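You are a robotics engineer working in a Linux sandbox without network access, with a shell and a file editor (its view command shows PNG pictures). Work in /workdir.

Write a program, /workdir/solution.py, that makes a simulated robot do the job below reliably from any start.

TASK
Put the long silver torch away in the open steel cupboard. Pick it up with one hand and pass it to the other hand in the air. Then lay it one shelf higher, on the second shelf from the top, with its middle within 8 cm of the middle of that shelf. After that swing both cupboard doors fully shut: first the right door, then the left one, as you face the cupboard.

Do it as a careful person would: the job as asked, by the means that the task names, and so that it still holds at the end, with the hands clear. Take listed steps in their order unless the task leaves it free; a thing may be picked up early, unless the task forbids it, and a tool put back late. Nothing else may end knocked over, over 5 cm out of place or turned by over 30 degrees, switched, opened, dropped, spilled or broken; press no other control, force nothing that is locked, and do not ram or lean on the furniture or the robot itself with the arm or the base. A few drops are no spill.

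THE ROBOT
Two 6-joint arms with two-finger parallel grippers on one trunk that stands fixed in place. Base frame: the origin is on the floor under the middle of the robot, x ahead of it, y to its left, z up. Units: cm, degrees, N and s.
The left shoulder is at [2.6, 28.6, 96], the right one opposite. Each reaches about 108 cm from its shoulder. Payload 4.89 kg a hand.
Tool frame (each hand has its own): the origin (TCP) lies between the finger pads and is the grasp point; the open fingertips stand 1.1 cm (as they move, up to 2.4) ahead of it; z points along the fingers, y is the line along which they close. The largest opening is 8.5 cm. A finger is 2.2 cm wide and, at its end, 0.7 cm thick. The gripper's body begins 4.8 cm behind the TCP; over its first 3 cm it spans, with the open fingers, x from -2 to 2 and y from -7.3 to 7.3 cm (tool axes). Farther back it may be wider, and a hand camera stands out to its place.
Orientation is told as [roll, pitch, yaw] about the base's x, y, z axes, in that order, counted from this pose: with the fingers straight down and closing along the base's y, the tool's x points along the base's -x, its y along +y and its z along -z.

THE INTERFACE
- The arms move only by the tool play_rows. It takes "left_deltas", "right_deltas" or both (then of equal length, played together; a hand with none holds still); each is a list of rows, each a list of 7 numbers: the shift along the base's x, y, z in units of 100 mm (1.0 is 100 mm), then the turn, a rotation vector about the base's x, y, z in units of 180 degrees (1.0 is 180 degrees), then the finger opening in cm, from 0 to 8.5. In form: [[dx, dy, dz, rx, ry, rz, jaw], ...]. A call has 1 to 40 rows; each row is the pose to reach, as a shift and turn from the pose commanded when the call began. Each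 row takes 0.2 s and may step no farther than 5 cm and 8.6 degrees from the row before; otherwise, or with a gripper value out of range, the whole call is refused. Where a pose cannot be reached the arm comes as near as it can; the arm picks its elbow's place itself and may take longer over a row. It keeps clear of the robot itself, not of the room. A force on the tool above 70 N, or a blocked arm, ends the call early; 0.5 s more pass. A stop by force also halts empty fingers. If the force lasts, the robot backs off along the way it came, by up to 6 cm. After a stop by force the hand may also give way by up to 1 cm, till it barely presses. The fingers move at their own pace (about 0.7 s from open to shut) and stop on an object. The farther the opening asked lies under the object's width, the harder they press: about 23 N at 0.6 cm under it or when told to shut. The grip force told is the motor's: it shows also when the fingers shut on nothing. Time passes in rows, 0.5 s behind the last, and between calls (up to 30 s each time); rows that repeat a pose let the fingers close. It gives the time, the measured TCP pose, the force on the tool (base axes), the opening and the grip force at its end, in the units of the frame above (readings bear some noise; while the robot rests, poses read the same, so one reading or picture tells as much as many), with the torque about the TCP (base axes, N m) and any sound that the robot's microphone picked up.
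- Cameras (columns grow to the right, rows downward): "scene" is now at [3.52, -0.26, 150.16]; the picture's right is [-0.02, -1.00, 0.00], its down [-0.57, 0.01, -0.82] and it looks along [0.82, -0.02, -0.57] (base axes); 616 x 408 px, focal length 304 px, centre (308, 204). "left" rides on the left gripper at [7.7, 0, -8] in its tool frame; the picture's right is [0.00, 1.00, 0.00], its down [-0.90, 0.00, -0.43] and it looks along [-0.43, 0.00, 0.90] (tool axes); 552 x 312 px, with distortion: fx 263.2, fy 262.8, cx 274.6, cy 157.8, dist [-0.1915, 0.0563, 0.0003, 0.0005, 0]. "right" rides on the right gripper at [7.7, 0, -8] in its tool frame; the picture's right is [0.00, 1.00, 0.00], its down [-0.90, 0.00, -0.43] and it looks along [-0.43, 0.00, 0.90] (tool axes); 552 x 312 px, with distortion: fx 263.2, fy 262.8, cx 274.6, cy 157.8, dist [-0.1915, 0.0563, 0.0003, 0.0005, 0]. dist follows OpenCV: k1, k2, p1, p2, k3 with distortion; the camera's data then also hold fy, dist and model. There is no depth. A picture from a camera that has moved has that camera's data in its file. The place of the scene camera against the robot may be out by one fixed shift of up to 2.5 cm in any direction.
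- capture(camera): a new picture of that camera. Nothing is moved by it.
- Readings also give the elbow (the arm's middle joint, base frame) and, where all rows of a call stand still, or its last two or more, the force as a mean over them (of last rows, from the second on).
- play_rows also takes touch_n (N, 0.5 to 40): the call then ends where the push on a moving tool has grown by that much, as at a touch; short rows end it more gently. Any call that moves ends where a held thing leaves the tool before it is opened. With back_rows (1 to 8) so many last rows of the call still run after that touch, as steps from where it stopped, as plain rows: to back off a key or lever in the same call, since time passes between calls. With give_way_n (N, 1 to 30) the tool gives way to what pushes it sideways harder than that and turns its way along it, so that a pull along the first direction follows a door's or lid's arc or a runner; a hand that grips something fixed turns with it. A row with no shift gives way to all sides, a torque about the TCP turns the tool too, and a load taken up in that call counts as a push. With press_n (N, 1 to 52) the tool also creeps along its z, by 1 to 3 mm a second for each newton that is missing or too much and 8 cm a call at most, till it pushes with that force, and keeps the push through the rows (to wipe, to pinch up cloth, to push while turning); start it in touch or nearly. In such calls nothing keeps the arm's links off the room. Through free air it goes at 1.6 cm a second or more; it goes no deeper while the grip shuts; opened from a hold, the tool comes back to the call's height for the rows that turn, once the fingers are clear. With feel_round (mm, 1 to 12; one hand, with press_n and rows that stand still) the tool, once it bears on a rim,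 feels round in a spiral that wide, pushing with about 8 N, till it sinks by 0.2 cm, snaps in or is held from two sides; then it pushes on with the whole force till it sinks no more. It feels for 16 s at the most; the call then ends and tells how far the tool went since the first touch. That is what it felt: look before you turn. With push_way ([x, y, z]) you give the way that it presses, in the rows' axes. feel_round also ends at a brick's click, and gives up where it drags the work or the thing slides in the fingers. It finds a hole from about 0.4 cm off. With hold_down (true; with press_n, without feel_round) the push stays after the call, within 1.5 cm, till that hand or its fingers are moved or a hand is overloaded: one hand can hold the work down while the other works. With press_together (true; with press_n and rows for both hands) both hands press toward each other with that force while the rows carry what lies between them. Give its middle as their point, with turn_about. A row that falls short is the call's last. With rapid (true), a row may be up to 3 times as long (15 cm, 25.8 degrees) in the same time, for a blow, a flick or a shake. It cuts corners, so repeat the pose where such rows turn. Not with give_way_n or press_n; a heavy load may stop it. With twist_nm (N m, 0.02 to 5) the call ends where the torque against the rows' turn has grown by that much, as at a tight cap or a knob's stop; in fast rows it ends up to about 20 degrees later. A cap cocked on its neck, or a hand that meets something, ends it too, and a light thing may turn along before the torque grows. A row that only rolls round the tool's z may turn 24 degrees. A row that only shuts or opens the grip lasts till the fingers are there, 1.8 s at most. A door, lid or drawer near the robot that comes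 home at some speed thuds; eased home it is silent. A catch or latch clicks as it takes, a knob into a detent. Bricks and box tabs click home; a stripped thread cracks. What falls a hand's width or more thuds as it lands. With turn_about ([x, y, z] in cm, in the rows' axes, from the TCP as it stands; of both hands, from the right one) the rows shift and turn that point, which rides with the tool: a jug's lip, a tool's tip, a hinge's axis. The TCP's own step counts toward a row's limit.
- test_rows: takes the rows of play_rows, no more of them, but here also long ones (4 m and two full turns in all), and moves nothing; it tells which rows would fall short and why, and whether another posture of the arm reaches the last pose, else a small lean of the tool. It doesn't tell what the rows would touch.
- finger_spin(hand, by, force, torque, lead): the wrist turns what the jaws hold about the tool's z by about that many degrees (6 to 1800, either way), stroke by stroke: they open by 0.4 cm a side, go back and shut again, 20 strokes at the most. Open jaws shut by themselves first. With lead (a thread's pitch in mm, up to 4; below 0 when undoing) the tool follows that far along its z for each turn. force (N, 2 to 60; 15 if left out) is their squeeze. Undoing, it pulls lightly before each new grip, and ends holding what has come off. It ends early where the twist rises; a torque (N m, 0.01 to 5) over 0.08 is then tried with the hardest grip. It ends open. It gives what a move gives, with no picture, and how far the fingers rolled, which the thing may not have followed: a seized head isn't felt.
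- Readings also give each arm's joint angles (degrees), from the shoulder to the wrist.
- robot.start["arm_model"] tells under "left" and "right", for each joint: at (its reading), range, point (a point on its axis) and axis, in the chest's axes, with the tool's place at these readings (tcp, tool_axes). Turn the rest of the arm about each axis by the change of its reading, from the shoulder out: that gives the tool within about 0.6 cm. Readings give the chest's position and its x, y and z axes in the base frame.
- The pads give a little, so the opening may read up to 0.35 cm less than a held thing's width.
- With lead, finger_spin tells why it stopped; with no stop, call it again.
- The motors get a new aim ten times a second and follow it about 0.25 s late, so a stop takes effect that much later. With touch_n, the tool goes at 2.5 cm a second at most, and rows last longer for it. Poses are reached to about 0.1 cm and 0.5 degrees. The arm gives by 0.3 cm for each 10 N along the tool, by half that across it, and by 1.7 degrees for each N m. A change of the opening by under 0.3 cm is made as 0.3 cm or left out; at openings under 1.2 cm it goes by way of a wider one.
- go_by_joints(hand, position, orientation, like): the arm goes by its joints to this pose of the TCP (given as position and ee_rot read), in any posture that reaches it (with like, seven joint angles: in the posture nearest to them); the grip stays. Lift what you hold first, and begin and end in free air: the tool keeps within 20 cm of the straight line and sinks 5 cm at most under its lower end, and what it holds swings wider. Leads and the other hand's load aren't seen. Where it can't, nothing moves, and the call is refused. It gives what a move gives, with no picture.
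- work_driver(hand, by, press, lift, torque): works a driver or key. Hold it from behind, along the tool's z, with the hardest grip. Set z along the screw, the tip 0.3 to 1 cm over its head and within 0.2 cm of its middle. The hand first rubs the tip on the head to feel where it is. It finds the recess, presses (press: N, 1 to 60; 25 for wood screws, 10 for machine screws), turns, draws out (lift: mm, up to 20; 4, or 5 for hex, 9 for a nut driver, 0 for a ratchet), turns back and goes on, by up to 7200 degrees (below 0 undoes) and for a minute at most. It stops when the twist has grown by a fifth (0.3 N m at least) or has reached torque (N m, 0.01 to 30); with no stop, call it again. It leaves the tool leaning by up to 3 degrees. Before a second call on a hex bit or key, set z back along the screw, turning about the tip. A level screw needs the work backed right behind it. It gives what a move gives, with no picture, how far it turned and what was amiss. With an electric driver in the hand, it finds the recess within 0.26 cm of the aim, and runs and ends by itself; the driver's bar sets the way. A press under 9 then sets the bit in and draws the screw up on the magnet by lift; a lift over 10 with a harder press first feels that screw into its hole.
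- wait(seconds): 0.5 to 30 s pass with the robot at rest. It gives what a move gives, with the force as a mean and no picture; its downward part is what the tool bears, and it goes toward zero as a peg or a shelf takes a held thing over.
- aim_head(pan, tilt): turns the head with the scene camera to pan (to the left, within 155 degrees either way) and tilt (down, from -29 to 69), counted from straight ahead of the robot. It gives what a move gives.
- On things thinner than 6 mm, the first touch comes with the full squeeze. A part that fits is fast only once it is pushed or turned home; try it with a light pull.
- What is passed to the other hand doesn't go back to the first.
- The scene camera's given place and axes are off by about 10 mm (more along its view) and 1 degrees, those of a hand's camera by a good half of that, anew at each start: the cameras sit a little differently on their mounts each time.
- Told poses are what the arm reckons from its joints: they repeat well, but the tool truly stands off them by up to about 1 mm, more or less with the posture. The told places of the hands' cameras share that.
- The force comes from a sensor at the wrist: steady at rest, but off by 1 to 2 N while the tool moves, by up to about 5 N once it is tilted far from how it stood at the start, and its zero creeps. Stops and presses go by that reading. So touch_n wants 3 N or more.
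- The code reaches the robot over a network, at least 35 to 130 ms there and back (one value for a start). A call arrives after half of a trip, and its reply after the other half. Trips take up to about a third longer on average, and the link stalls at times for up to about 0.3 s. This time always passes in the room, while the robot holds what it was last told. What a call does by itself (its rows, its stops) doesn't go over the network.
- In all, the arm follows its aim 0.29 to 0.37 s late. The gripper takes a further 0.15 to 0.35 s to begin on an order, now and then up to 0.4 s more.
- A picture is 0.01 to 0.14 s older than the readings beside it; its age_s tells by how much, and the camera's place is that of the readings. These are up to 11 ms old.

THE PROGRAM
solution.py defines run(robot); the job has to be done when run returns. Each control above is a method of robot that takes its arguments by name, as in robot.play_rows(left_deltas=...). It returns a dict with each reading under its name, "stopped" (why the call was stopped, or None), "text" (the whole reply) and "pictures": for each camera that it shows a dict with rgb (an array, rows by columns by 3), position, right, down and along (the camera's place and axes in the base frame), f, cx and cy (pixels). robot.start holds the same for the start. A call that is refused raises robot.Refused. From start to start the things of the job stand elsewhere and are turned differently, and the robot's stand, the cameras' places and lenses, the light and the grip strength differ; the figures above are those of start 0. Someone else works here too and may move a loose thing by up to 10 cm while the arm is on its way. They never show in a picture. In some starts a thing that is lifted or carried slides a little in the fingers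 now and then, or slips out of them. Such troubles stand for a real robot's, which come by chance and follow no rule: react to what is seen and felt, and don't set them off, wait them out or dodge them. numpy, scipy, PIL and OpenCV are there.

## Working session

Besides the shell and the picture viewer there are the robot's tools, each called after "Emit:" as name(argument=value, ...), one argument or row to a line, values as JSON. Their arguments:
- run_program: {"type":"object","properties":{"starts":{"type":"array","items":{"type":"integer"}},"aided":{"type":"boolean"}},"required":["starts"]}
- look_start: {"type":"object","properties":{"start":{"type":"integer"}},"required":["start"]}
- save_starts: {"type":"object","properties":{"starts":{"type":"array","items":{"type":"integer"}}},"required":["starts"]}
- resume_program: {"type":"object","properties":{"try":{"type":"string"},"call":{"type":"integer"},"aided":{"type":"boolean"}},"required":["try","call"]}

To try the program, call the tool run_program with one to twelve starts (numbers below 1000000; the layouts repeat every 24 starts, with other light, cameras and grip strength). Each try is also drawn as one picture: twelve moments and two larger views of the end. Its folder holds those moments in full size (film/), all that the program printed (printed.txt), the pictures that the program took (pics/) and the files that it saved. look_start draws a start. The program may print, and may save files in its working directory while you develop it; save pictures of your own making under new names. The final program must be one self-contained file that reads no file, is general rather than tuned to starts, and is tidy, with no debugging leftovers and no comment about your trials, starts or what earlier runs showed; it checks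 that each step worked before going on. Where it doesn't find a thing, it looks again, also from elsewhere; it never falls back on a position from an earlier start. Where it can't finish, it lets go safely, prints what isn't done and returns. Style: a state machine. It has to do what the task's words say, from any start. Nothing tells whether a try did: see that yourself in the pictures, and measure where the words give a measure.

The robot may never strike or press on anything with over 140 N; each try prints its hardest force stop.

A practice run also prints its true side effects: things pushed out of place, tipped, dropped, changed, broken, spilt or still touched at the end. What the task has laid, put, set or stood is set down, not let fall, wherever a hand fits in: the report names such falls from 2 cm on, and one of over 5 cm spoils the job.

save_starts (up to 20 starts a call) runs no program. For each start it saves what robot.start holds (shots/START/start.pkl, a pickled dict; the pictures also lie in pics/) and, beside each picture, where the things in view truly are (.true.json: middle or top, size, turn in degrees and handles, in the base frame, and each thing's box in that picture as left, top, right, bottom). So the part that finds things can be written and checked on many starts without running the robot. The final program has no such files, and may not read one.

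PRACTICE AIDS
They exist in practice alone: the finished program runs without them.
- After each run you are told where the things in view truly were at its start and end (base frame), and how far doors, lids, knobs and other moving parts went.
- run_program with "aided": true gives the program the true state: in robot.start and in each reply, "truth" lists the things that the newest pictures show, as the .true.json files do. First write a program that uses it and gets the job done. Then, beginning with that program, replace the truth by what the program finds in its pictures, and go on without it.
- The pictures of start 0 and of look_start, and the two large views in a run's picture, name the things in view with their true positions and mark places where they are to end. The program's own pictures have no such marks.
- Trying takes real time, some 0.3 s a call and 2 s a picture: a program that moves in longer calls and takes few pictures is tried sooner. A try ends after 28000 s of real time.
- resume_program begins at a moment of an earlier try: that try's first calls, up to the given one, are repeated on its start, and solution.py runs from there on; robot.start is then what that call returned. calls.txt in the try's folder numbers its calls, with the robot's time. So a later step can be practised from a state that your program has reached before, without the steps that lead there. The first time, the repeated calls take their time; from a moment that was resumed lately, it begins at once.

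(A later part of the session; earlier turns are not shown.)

View /tmp/m0.png

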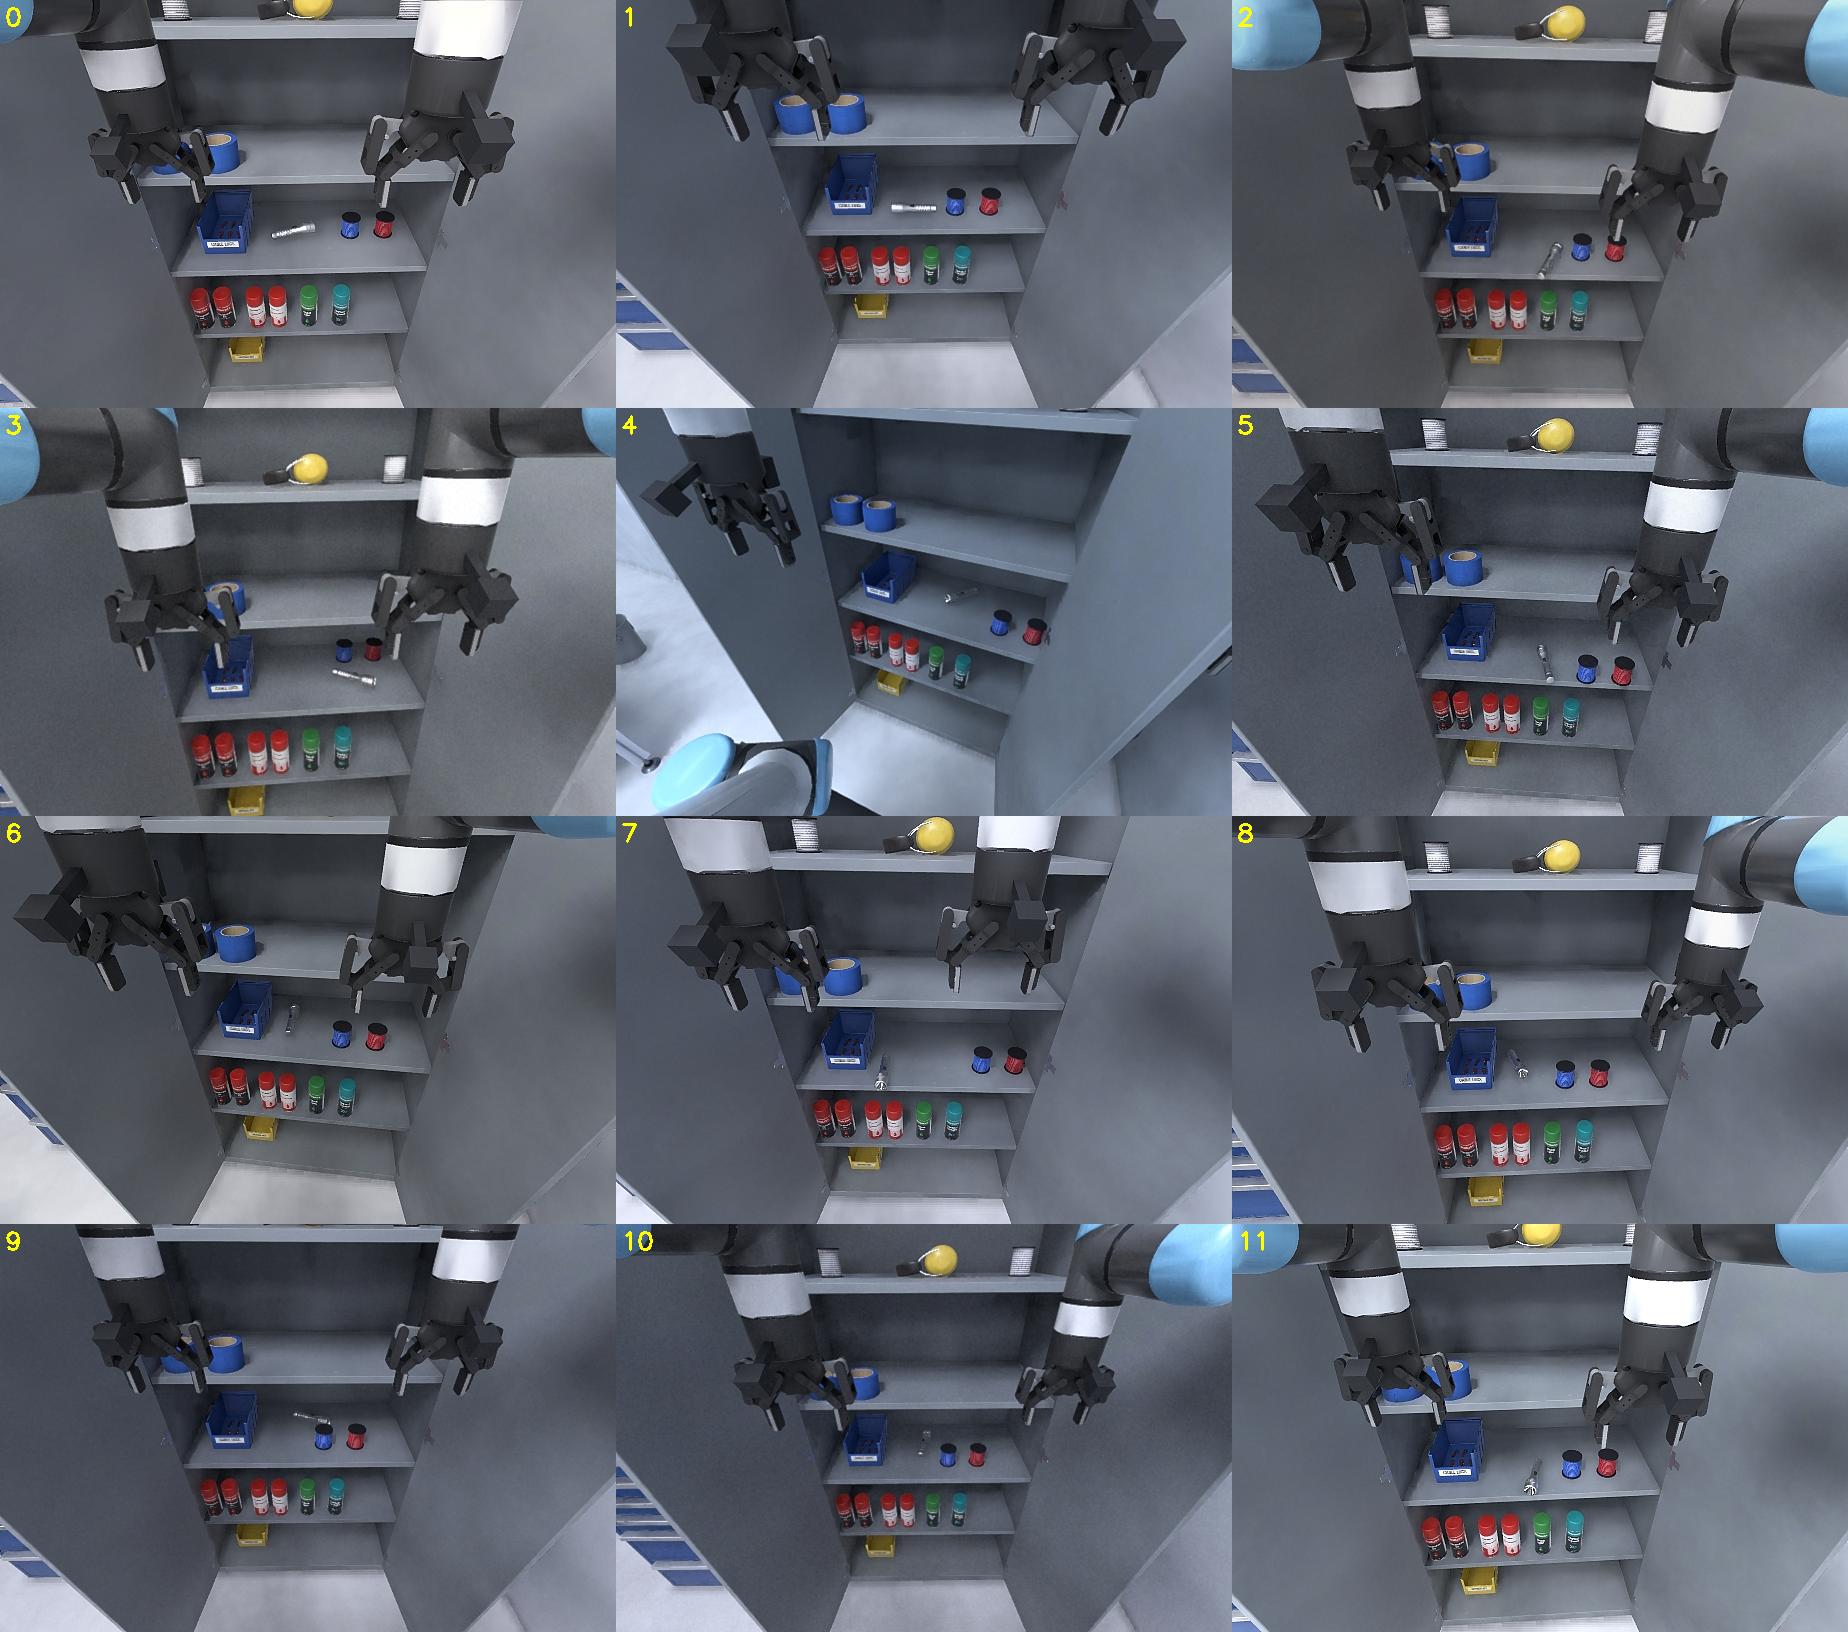

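View /tmp/m1.png

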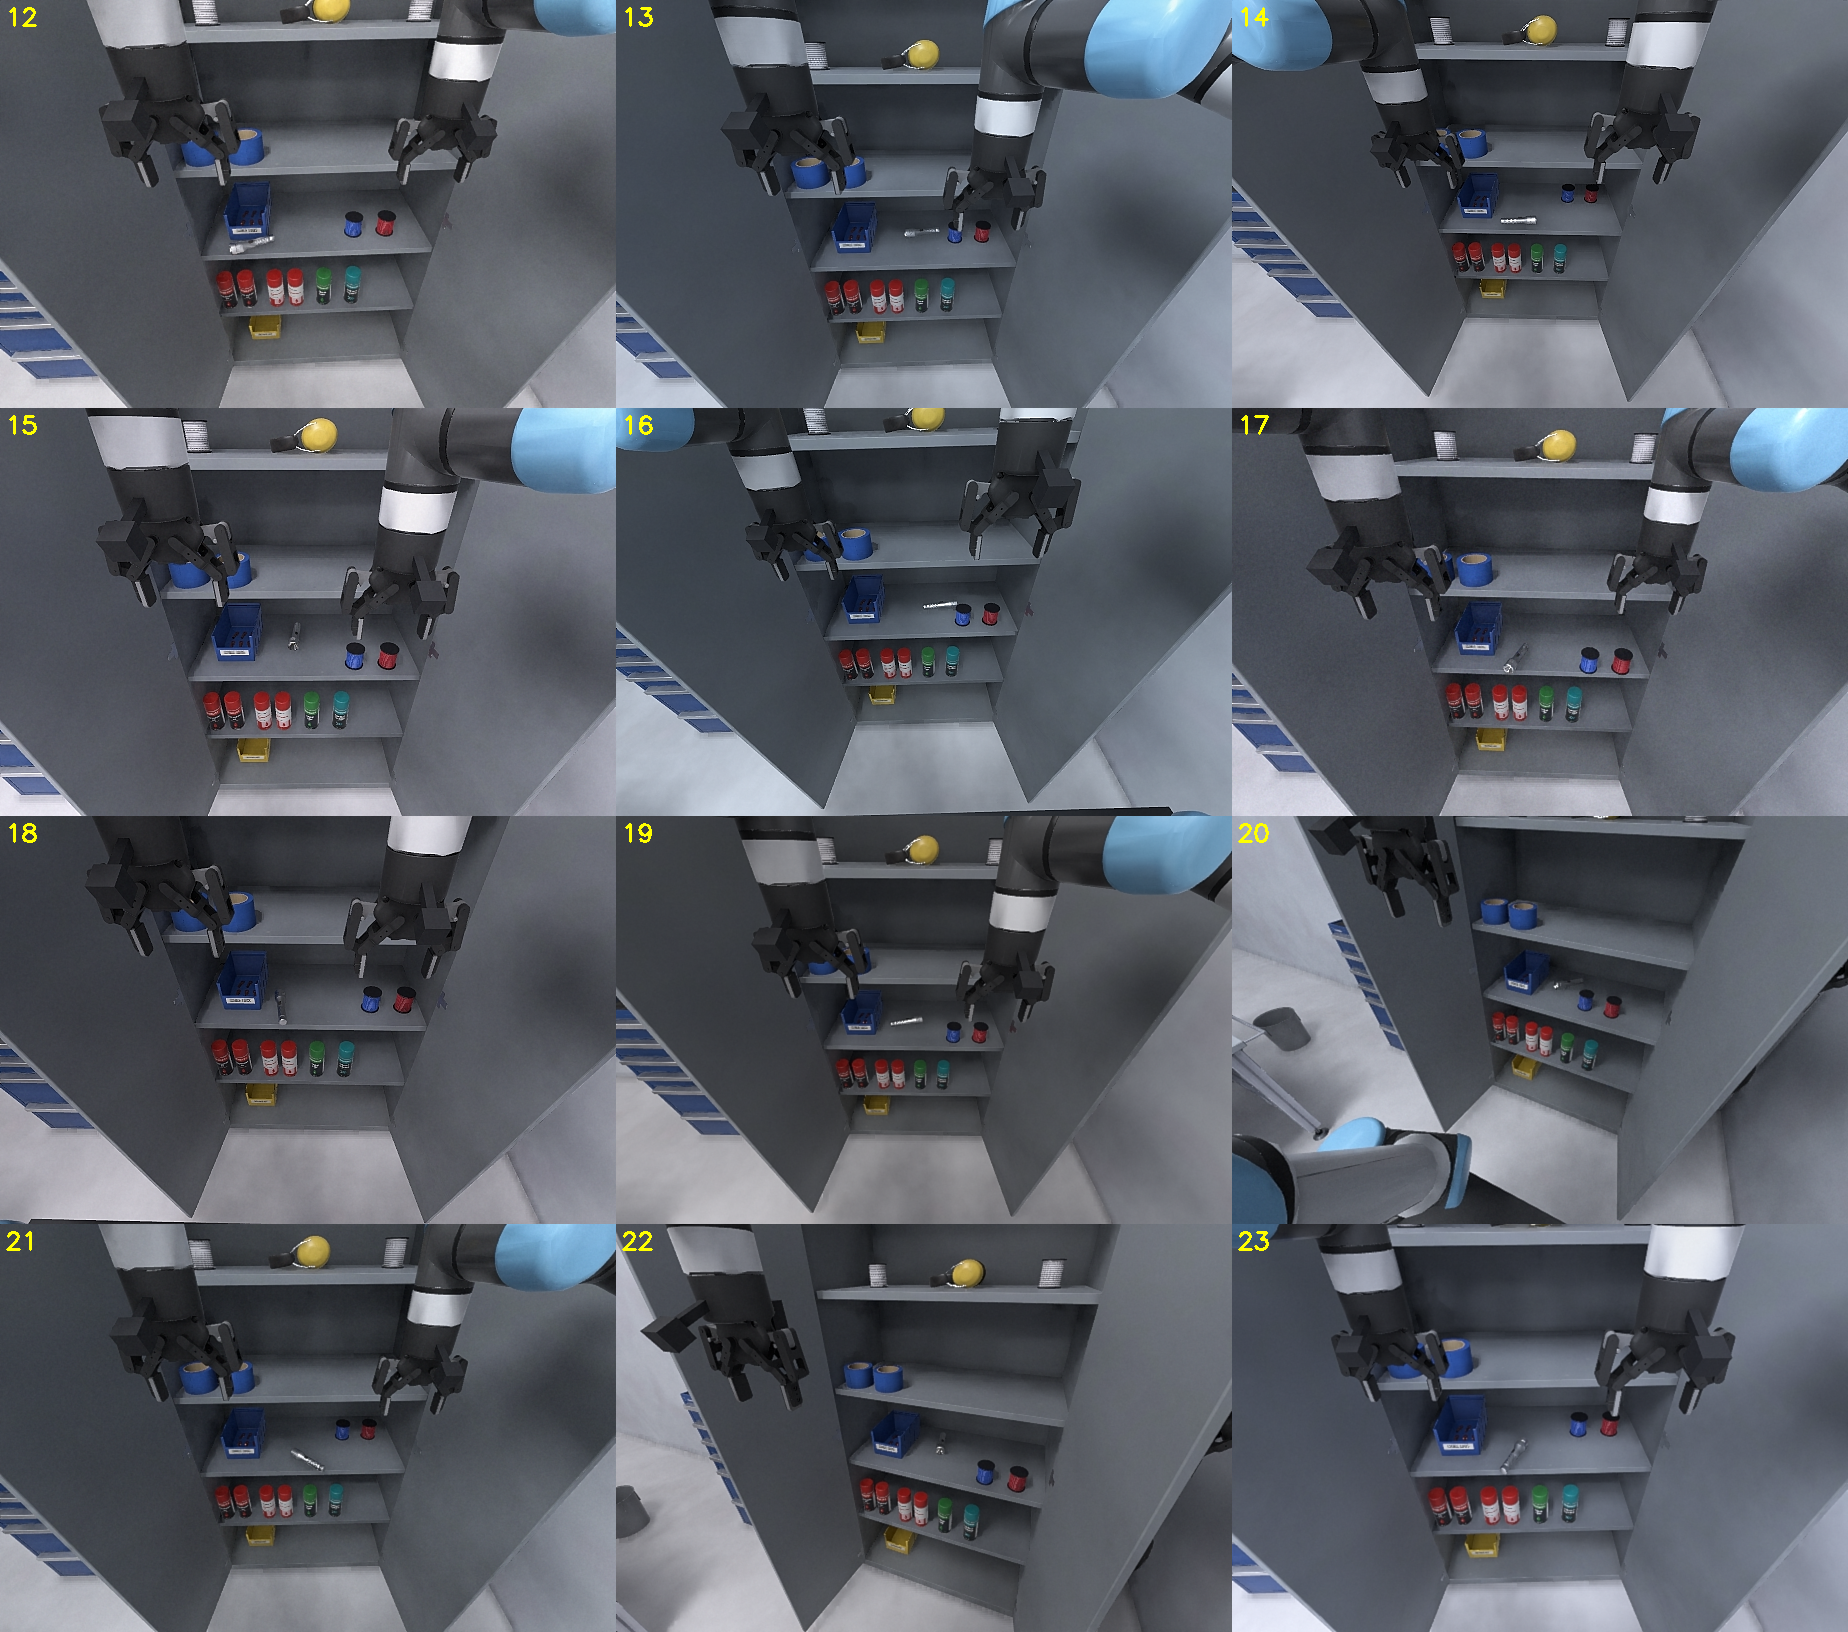

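```bash
cd /workdir; cat > solution.py <<'E'
import numpy as np, pickle
def run(robot):
    r=robot.aim_head(pan=0,tilt=0)
    print(r['text']); print(r.keys(), r['pictures'].keys())
    for pan,tilt in [(0,-25),(60,30),(-60,30),(120,40),(-120,40),(0,69),(70,69),(-70,69)]:
        r=robot.aim_head(pan=pan,tilt=tilt)
        if 'scene' not in r['pictures']: r=robot.capture(camera='scene')
    r=robot.play_rows(left_deltas=[[0,0,0.1,0,0,0,8.5]])
    print(r['text']); print(r.keys(), r['pictures'].keys())
    r=robot.test_rows(left_deltas=[[0,-1,0,0,0,0,8.5],[0,-2,0,0,0,0,8.5],[0,-3,0,0,0,0,8.5],[9,-3,0,0,0,0,8.5]])
    print(r['text']); print(r.keys())
    r=robot.wait(seconds=0.5)
    print(r['text']); print(r.keys())
    print(dir(robot))
E
```

```text
(no output)
```

Emit:
run_program(
  starts=[4],
)

```text
start 4: the program ran to its end; ended at 24 s after 20 calls; force stops 0; side effects: none; picture: runs/004_start4/film.png
truly, at the start (base frame, cm): torch middle [102.5, 23.0, 78.1], turned 143.0 degrees; second supply cupboard shelf top [98.5, 30.0, 110.6], turned -90.0 degrees; right supply cupboard door middle [53.8, -15.2, 92.0], turned to 100.0 degrees (shut 0.0, open 105.0); left supply cupboard door middle [53.8, 75.2, 92.0], turned to 100.0 degrees (shut 0.0, open 105.0)
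truly, at the end (base frame, cm): torch middle [102.5, 23.0, 78.1], turned 143.0 degrees; right supply cupboard door middle [53.8, -15.2, 92.0], turned to 100.0 degrees (shut 0.0, open 105.0); left supply cupboard door middle [53.8, 75.2, 92.0], turned to 100.0 degrees (shut 0.0, open 105.0)
truly, parts that move: right supply cupboard door turns from 0 (shut) to 105 (open) degrees: 100 at the start, 100 to 100 on the way, 100 at the end; left supply cupboard door turns from 0 (shut) to 105 (open) degrees: 100 at the start, 100 to 100 on the way, 100 at the end
[0.0, 0.0, 96.0]
chest axes: [[1.0, 0.0, 0.0], [0.0, 1.0, 0.0], [0.0, 0.0, 1.0]]
head pan, tilt: [-69.9, 68.7]
dict_keys(['stopped', 'text', 'clock', 'left_position', 'left_ee_rot', 'left_contact_force', 'left_torque', 'left_gripper_width', 'left_grasp_force', 'left_joint angles', 'left_elbow', 'right_position', 'right_ee_rot', 'right_contact_force', 'right_torque', 'right_gripper_width', 'right_grasp_force', 'right_joint angles', 'right_elbow', "left joints allow a turn about the tool's z of", 'chest position', 'chest axes', 'head pan, tilt', 'pictures']) dict_keys([])
left hand would fall short: row 4 (row 4: joint 3 at its end (1 is at the shoulder); short by 53.2 cm and 0.0 degrees; no clear posture reaches the last pose from here)
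dict_keys(['stopped', 'text', 'left hand would fall short', 'pictures'])
clock: 23.6
left_position: [28.27, 38.06, 130.73]
left_ee_rot: [0.0, 0.0, 0.0]
left_contact_force: [0.0, 0.2, 0.2]
left_mean force: [0.09, -0.03, 0.06]
left_torque: [-0.04, -0.02, -0.01]
left_gripper_width: 8.53
left_grasp_force: 0.1
left_joint angles: [-26.3, -33.2, 0.0, 86.6, 53.4, 90.0, -26.3]
left_elbow: [-14.5, 31.1, 131.6]
right_position: [38.34, -28.21, 122.93]
right_ee_rot: [0.0, 0.0, 0.0]
right_contact_force: [-0.3, 0.0, -0.1]
right_mean force: [-0.1, 0.1, 0.02]
right_torque: [-0.01, -0.04, 0.01]
right_gripper_width: 8.53
right_grasp_force: 0.1
right_joint angles: [0.7, -20.7, 0.0, 93.8, 73.1, 90.0, 0.7]
right_elbow: [-9.02, -41.5, 135.8]
chest position: [0.0, 0.0, 96.0]
chest axes: [[1.0, 0.0, 0.0], [0.0, 1.0, 0.0], [0.0, 0.0, 1.0]]
head pan, tilt: [-69.9, 68.7]
dict_keys(['stopped', 'text', 'clock', 'left_position', 'left_ee_rot', 'left_contact_force', 'left_mean force', 'left_torque', 'left_gripper_width', 'left_grasp_force', 'left_joint angles', 'left_elbow', 'right_position', 'right_ee_rot', 'right_contact_force', 'right_mean force', 'right_torque', 'right_gripper_width', 'right_grasp_force', 'right_joint angles', 'right_elbow', 'chest position', 'chest axes', 'head pan, tilt', 'pictures'])
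['Refused', '__class__', '__delattr__', '__dict__', '__dir__', '__doc__', '__eq__', '__firstlineno__', '__format__', '__ge__', '__getattr__', '__getattribute__', '__getstate__', '__gt__', '__hash__', '__init__', '__init_subclass__', '__le__', '__lt__', '__module__', '__ne__', '__new__', '__reduce__', '__reduce_ex__', '__repr__', '__setattr__', '__sizeof__', '__static_attributes__', '__str__', '__subclasshook__', '__weakref__', '_answer', '_n', 'start']
```

```bash
cd /workdir; ls runs/004_start4 runs/004_start4/pics | head -50; cat runs/004_start4/calls.txt | cut -c1-150 | tail -8; grep -n "joints allow" runs/004_start4/printed.txt | head -2 | cut -c1-200; mkdir -p tools; cat > tools/mont.py <<'E'
import sys,cv2,numpy as np
def mont(ims,cols,out,scale=1.0,labels=None):
    h=max(i.shape[0] for i in ims); w=max(i.shape[1] for i in ims)
    rows=(len(ims)+cols-1)//cols
    M=np.zeros((rows*h,cols*w,3),np.uint8)
    for n,i in enumerate(ims):
        i=i.copy()
        cv2.putText(i,str(labels[n] if labels else n),(4,16),0,0.55,(0,255,255),2)
        M[n//cols*h:n//cols*h+i.shape[0],n%cols*w:n%cols*w+i.shape[1]]=i
    if scale!=1: M=cv2.resize(M,None,fx=scale,fy=scale,interpolation=cv2.INTER_AREA if scale<1 else cv2.INTER_CUBIC)
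    cv2.imwrite(out,M)
if __name__=='__main__':
    out,cols,scale=sys.argv[1],int(sys.argv[2]),float(sys.argv[3])
    fs=sys.argv[4:]
    mont([cv2.imread(f) for f in fs],cols,out,scale,[f.split('/')[-1][:-4] for f in fs])
E
python3 tools/mont.py /tmp/a.png 3 0.9 runs/004_start4/pics/00[1-9]*scene.png runs/004_start4/pics/01*scene.png
```

```text
runs/004_start4:
calls.txt
film
film.png
pics
printed.txt
solution.py

runs/004_start4/pics:
000_left.json
000_left.png
000_right.json
000_right.png
000_scene.json
000_scene.png
003_scene.json
003_scene.png
005_scene.json
005_scene.png
007_scene.json
007_scene.png
009_scene.json
009_scene.png
011_scene.json
011_scene.png
013_scene.json
013_scene.png
015_scene.json
015_scene.png
017_scene.json
017_scene.png
13 16.9 s capture
14 18.8 s aim_head
15 18.9 s capture
16 21.6 s aim_head
17 21.6 s capture
18 22.5 s play_rows
19 22.6 s test_rows
20 23.6 s wait
39:left joints allow a turn about the tool's z of: [140.0, -200.0]
43:dict_keys(['stopped', 'text', 'clock', 'left_position', 'left_ee_rot', 'left_contact_force', 'left_torque', 'left_gripper_width', 'left_grasp_force', 'left_joint angles', 'left_elbow', 'right_posit
```

View /tmp/a.png

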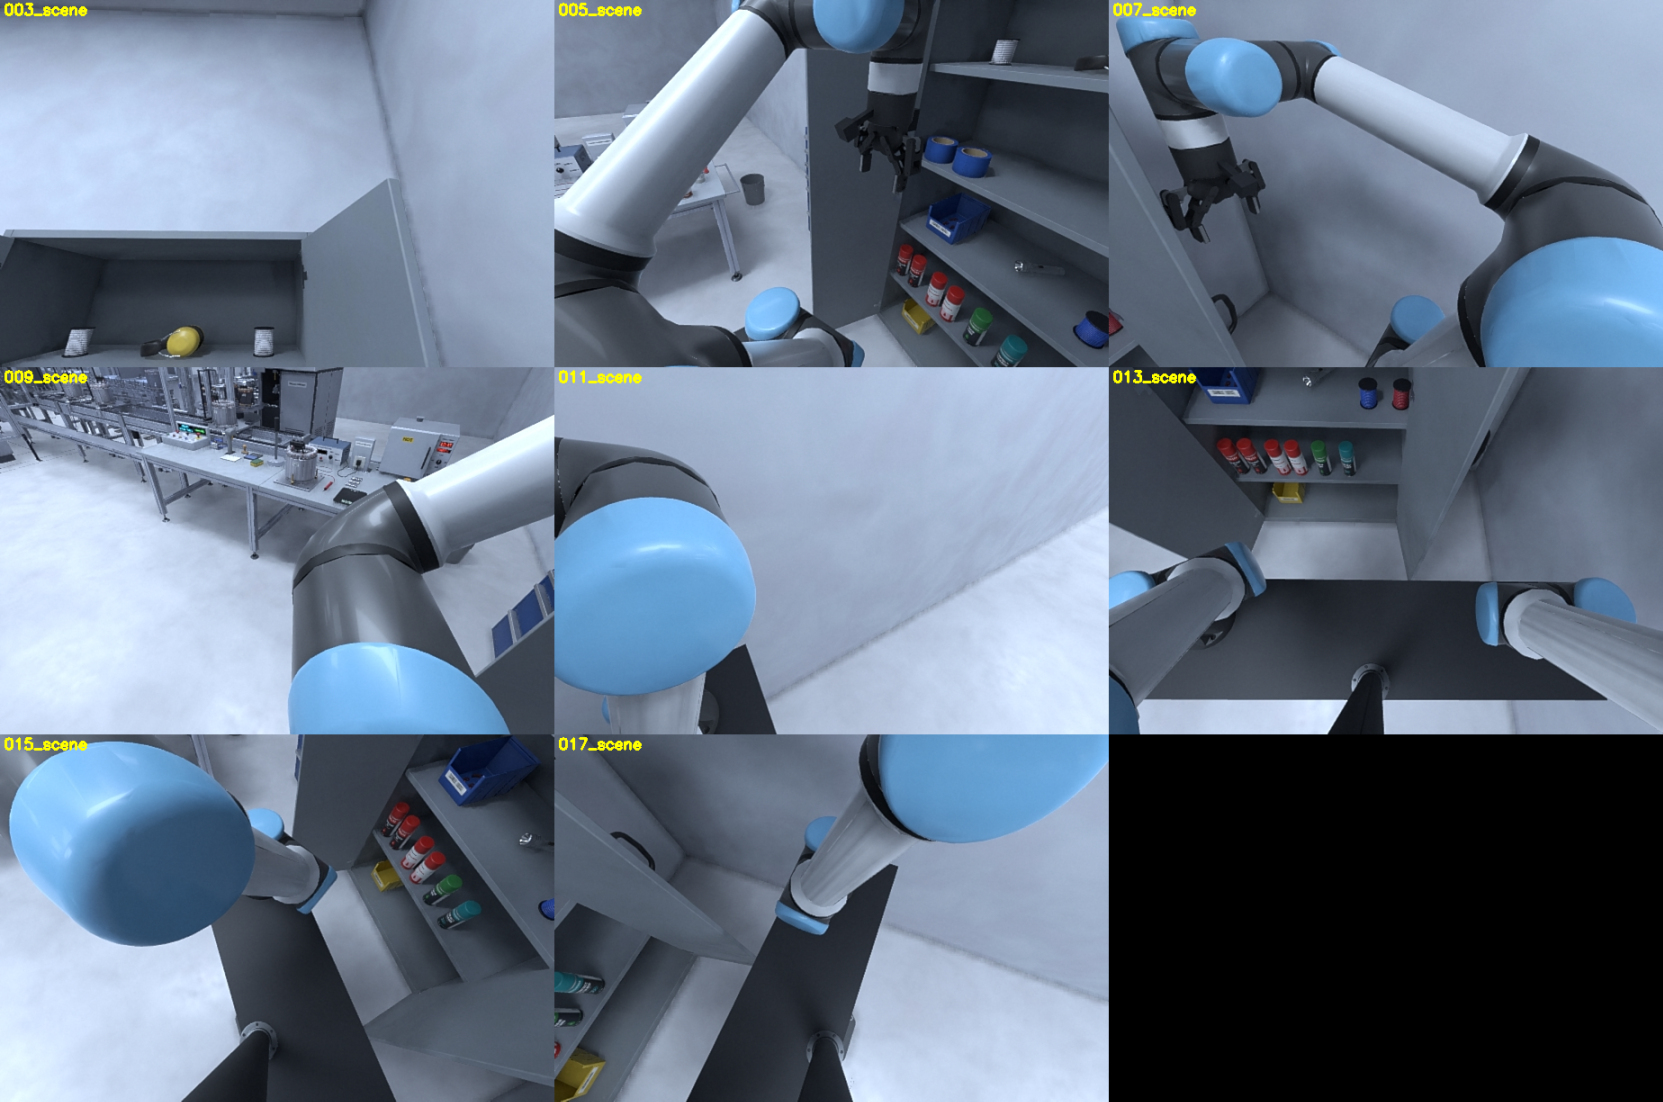

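View /workdir/runs/004_start4/film.png

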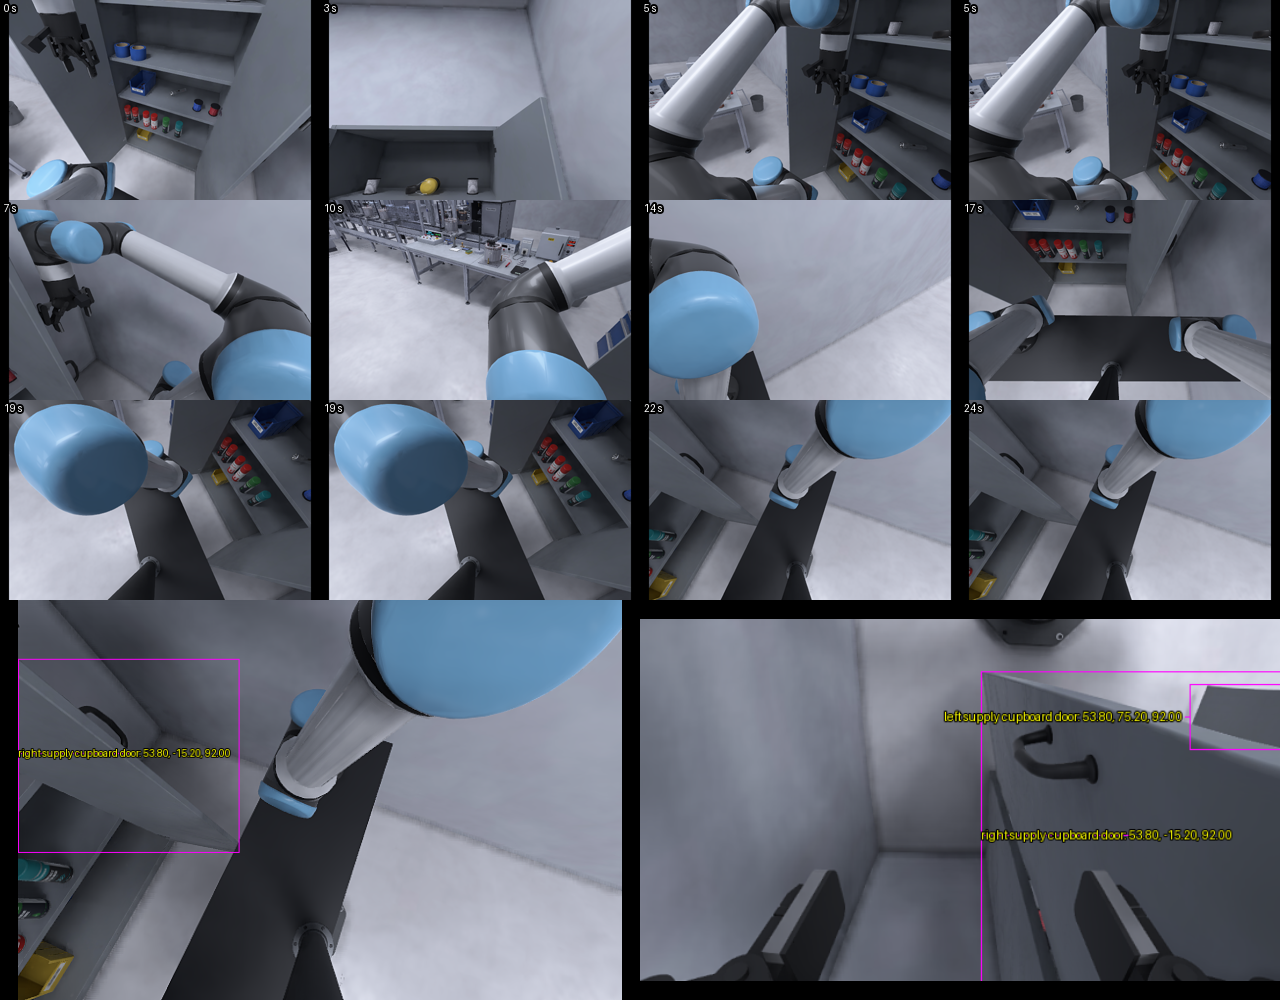

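```bash
cd /workdir; cat > tools/g.py <<'E'
import json,cv2,numpy as np
np.set_printoptions(precision=2,suppress=True,linewidth=160)
def load(p):
    p=p[:-4] if p.endswith('.png') else p
    d=json.load(open(p+'.json')); d['rgb']=cv2.imread(p+'.png')[:,:,::-1].copy()
    for k in ('position','right','down','along','dist'):
        if k in d: d[k]=np.array(d[k],float)
    return d
def K(d): return np.array([[d['f'],0,d['cx']],[0,d.get('fy',d['f']),d['cy']],[0,0,1.]])
def R(d): return np.array([d['right'],d['down'],d['along']])
def ray(d,u,v):
    x=cv2.undistortPointsIter(np.array([[[u,v]]],float),K(d),d.get('dist'),None,None,(3,50,1e-9))[0,0]
    return R(d).T@np.array([x[0],x[1],1])
def hit(d,u,v,ax,val):
    r=ray(d,u,v); return d['position']+r*(val-d['position'][ax])/r[ax]
def proj(d,P):
    P=(np.atleast_2d(P)-d['position'])@R(d).T
    x=P[:,:2]/P[:,2:]
    r2=(x**2).sum(1,keepdims=True)
    if 'dist' in d:
        k=d['dist']; x=x*(1+k[0]*r2+k[1]*r2**2)
    uv=x*[d['f'],d.get('fy',d['f'])]+[d['cx'],d['cy']]
    uv[(P[:,2]<1)|(r2[:,0]>4)]=np.nan
    return uv
def zoom(d,s,box=None,gain=1.0,grid=True):
    im=d['rgb'][:,:,::-1]
    x0,y0,x1,y1=box or (0,0,im.shape[1],im.shape[0])
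    im=np.clip(im[y0:y1,x0:x1].astype(float)*gain,0,255).astype(np.uint8)
    im=cv2.resize(im,None,fx=s,fy=s,interpolation=cv2.INTER_CUBIC)
    if grid:
        st=50 if s<4 else 10 if s>7 else 20
        for x in range((x0//st+1)*st,x1,st): cv2.putText(im,str(x),(int((x-x0+.5)*s)-12,12),0,0.4,(0,255,255),1); cv2.line(im,(int((x-x0+.5)*s),14),(int((x-x0+.5)*s),22),(0,255,255))
        for y in range((y0//st+1)*st,y1,st): cv2.putText(im,str(y),(0,int((y-y0+.5)*s)+4),0,0.4,(0,255,255),1); cv2.line(im,(26,int((y-y0+.5)*s)),(34,int((y-y0+.5)*s)),(0,255,255))
    return im
E
cd tools; python3 -c "
from g import *
d=load('../runs/004_start4/pics/000_right')
cv2.imwrite('/tmp/a.png',zoom(d,2.5,gain=1.5))
print(hit(d,200,20,2,0),hit(d,205,200,2,0),hit(d,280,205,2,0))
d=load('../runs/004_start4/pics/013_scene')
for uv in [(100,237),(560,238),(100,369),(560,369)]: print(hit(d,*uv,2,79.7))
print(hit(d,290,345,2,79.7))
d=load('../runs/004_start4/pics/017_scene')
for uv in [(380,147),(610,297),(145,135)]: print(hit(d,*uv,2,79.7),hit(d,*uv,2,0))
d=load('../shots/7/pics/000_scene')
cv2.imwrite('/tmp/b.png',zoom(d,3,(120,0,520,408),gain=1.5))
"
```

```text
[ 21.57 -63.05   0.  ] [121.46 -70.7    0.  ] [124.77 -25.04   0.  ]
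[15.03 50.36 79.7 ]
[ 14.92 -60.86  79.7 ]
[-12.72  42.66  79.7 ]
[-12.6  -51.69  79.7 ]
[-8.27  3.8  79.7 ]
[-10.37 -53.    79.7 ] [ -15.56 -110.21    0.  ]
[-68.64 -32.53  79.7 ] [-145.73  -64.49    0.  ]
[ 52.68 -34.16  79.7 ] [125.3  -68.12   0.  ]
```

View /tmp/b.png

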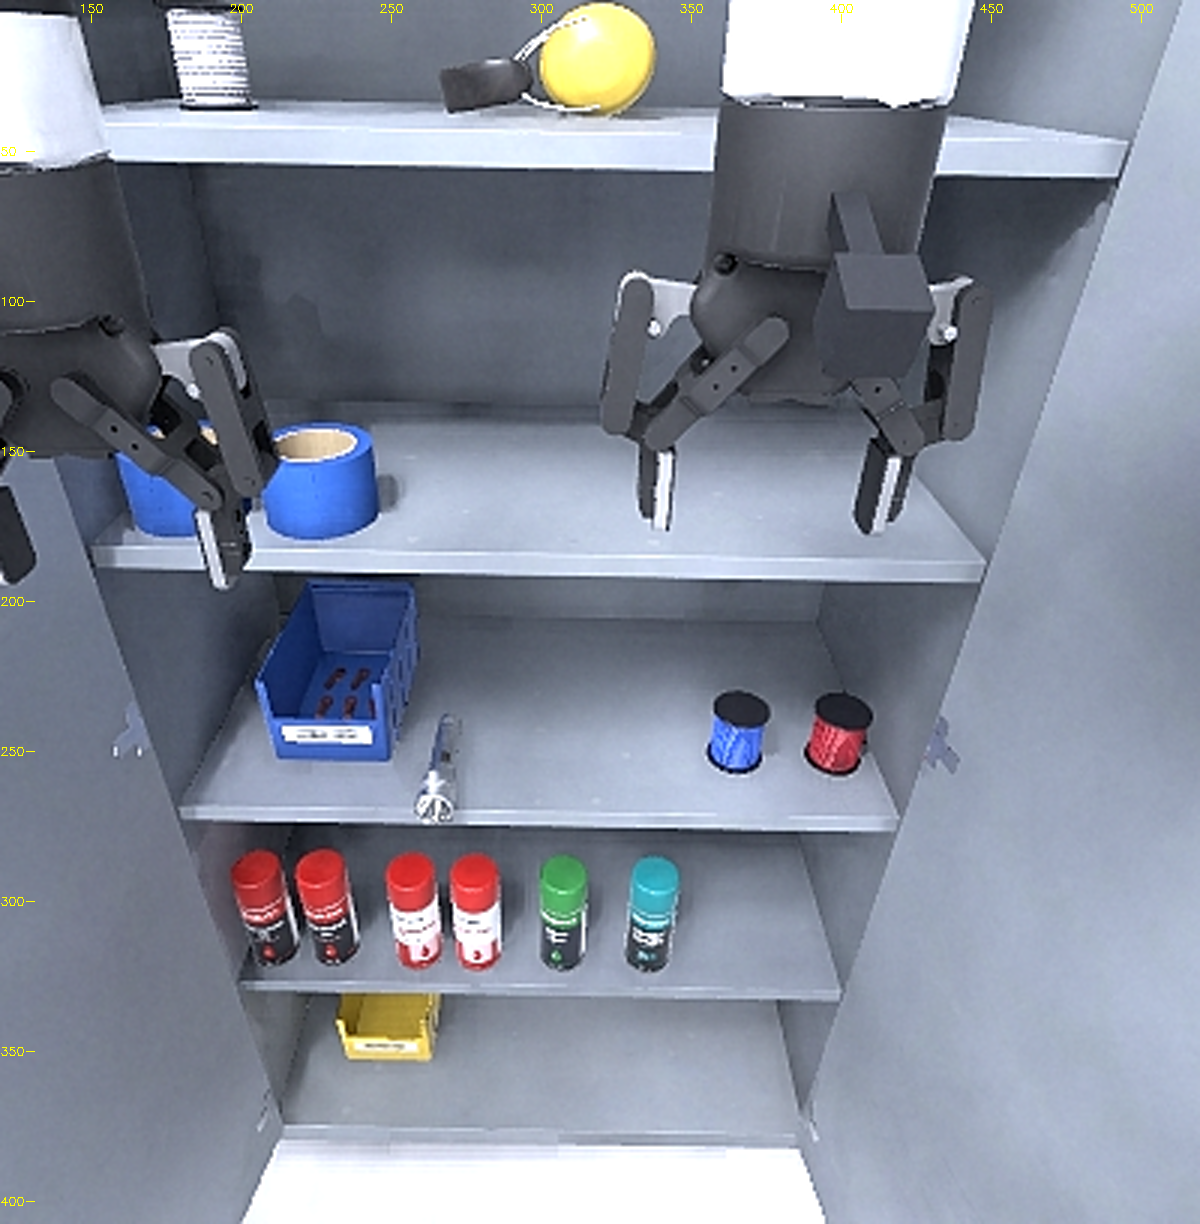

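```bash
cd /workdir; mkdir -p src
cat > src/10_arm.py <<'E'
# ---------------------------------------------------------------- geometry

UP = np.array([0.0, 0.0, 1.0])


def unit(v):
    v = np.asarray(v, float)
    return v / np.linalg.norm(v, axis=-1, keepdims=True)


def turn(axis, angle):
    """Rotation matrices about base axis 0, 1 or 2, for one angle or many."""
    angle = np.asarray(angle, float)
    i, j = (axis + 1) % 3, (axis + 2) % 3
    out = np.zeros(angle.shape + (3, 3))
    out[..., axis, axis] = 1.0
    out[..., i, i] = out[..., j, j] = np.cos(angle)
    out[..., j, i] = np.sin(angle)
    out[..., i, j] = -out[..., j, i]
    return out


def apply(rot, vec):
    return (rot @ np.asarray(vec, float)[..., None])[..., 0]


def tool_frame(along, closing):
    """Tool axes (as columns) from the fingers' direction and their closing line."""
    z = unit(along)
    y = unit(closing - np.sum(closing * z, -1, keepdims=True) * z)
    return np.stack([np.cross(y, z), y, z], -1)


def wrap(angle):
    return (angle + np.pi) % (2 * np.pi) - np.pi


# ---------------------------------------------------------------- the arms

HANDS = ("left", "right")
OTHER = {"left": "right", "right": "left"}
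SIDE = {"left": 1.0, "right": -1.0}
FINGERS_DOWN = np.diag([-1.0, 1.0, -1.0])
UPPER_ARM, FOREARM, WRIST_OFFSET, WRIST_LINK, TOOL_LENGTH = 42.5, 39.2, 13.4, 10.0, 24.22
# One family of postures, clear of the joint stops and of the singular poses.
JOINT_LOW = np.radians([-100.0, -75.0, 9.0, -60.0, 14.0, -172.0])
JOINT_HIGH = np.radians([100.0, 104.0, 152.0, 268.0, 164.0, 172.0])
LENS_PLACE = np.array([7.7, 0.0, -8.0])
LENS_AXES = np.array([[0.0, 1.0, 0.0], [-0.903, 0.0, -0.429], [-0.429, 0.0, 0.903]])
JAW_OPEN = 8.5


def arm_root(hand):
    return np.array([6.0, 42.0 * SIDE[hand], 96.0])


def arm_frames(hand, q):
    """Key points and axes of the arm for joint angles q (... x 6, radians)."""
    m = SIDE[hand]
    q = np.asarray(q, float)
    plane = turn(2, -m * q[..., 0])
    ahead, inward = plane[..., 0], -m * plane[..., 1]
    lean, reach = q[..., 1, None], (q[..., 1] + q[..., 2])[..., None]
    elbow = arm_root(hand) + UPPER_ARM * (np.sin(lean) * ahead + np.cos(lean) * UP)
    wrist = elbow + FOREARM * (np.sin(reach) * ahead + np.cos(reach) * UP)
    link = plane @ turn(1, q[..., 1] + q[..., 2] - q[..., 3])
    rot = link @ turn(0, m * (q[..., 4] - np.pi / 2)) @ turn(2, m * q[..., 5]) @ FINGERS_DOWN
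    tcp = wrist + WRIST_OFFSET * inward + WRIST_LINK * link[..., 0] + TOOL_LENGTH * rot[..., 2]
    return elbow, wrist, inward, link[..., 0], tcp, rot


def forward(hand, q):
    return arm_frames(hand, q)[4:]


def inverse(hand, tcp, rot):
    """Joint angles for tool poses; NaN where the posture family has none."""
    m = SIDE[hand]
    centre = tcp - TOOL_LENGTH * rot[..., 2] - arm_root(hand)
    radius = np.hypot(centre[..., 0], centre[..., 1])
    with np.errstate(invalid="ignore"):
        q1 = -m * np.arctan2(centre[..., 1], centre[..., 0]) - np.arcsin(WRIST_OFFSET / radius)
        local = turn(2, m * q1) @ rot @ FINGERS_DOWN
        q5 = np.pi / 2 - m * np.arcsin(np.clip(local[..., 1, 2], -1, 1))
        pitch = np.arctan2(local[..., 0, 2], local[..., 2, 2])
        q6 = m * np.arctan2(local[..., 1, 0], local[..., 1, 1])
        out = np.sqrt(radius ** 2 - WRIST_OFFSET ** 2) - WRIST_LINK * np.cos(pitch)
        high = centre[..., 2] + WRIST_LINK * np.sin(pitch)
        q3 = np.arccos((out ** 2 + high ** 2 - UPPER_ARM ** 2 - FOREARM ** 2) / (2 * UPPER_ARM * FOREARM))
        q2 = np.arctan2(out, high) - np.arctan2(FOREARM * np.sin(q3), UPPER_ARM + FOREARM * np.cos(q3))
        middle = (JOINT_LOW[3] + JOINT_HIGH[3]) / 2
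        q4 = middle + wrap(q2 + q3 - pitch - middle)
        q = np.stack([q1, q2, q3, q4, q5, q6], -1)
        good = np.all((q >= JOINT_LOW) & (q <= JOINT_HIGH), -1) & (radius > WRIST_OFFSET + 8.0)
    return np.where(good[..., None], q, np.nan)
E
cat > src/00_head.py <<'E'
import numpy as np
import cv2
from scipy import ndimage
from scipy.spatial.transform import Rotation

E
cat src/00_head.py src/10_arm.py > /tmp/lib0.py; cd /tmp; python3 -c "
from lib0 import *
import pickle
np.set_printoptions(precision=2,suppress=True)
for s in [0,4,7,20]:
    d=pickle.load(open(f'/workdir/shots/{s}/start.pkl','rb'))
    for h in HANDS:
        q=np.radians(np.delete(d['arm_model'][h]['at'],2))
        p,R=forward(h,q); print(p-d[h+'_position'],np.abs(R-FINGERS_DOWN).max().round(4), np.degrees(inverse(h,p,R)-q))
q=np.random.uniform(JOINT_LOW,JOINT_HIGH,(1000,6))
for h in HANDS:
    e=np.abs(inverse(h,*forward(h,q))-q).max(1); print(np.isnan(e).mean(), (e>1e-6).mean())
"
```

```text
[-0.01  0.01 -0.03] 0.0003 [-0. -0.  0.  0.  0. -0.]
[-0.02  0.01 -0.01] 0.0007 [-0. -0.  0.  0.  0. -0.]
[-0.   -0.    0.01] 0.0002 [-0.  0. -0. -0.  0. -0.]
[ 0.02 -0.   -0.01] 0.0007 [ 0. -0.  0.  0.  0.  0.]
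[-0.    0.01 -0.02] 0.0009 [ 0.  0. -0. -0.  0.  0.]
[-0.01 -0.02 -0.02] 0.0005 [ 0. -0.  0.  0.  0. -0.]
[ 0.   -0.01 -0.02] 0.0004 [ 0.  0. -0. -0.  0.  0.]
[ 0.02 -0.   -0.02] 0.001 [-0. -0.  0.  0.  0. -0.]
0.338 0.028
0.338 0.028
```

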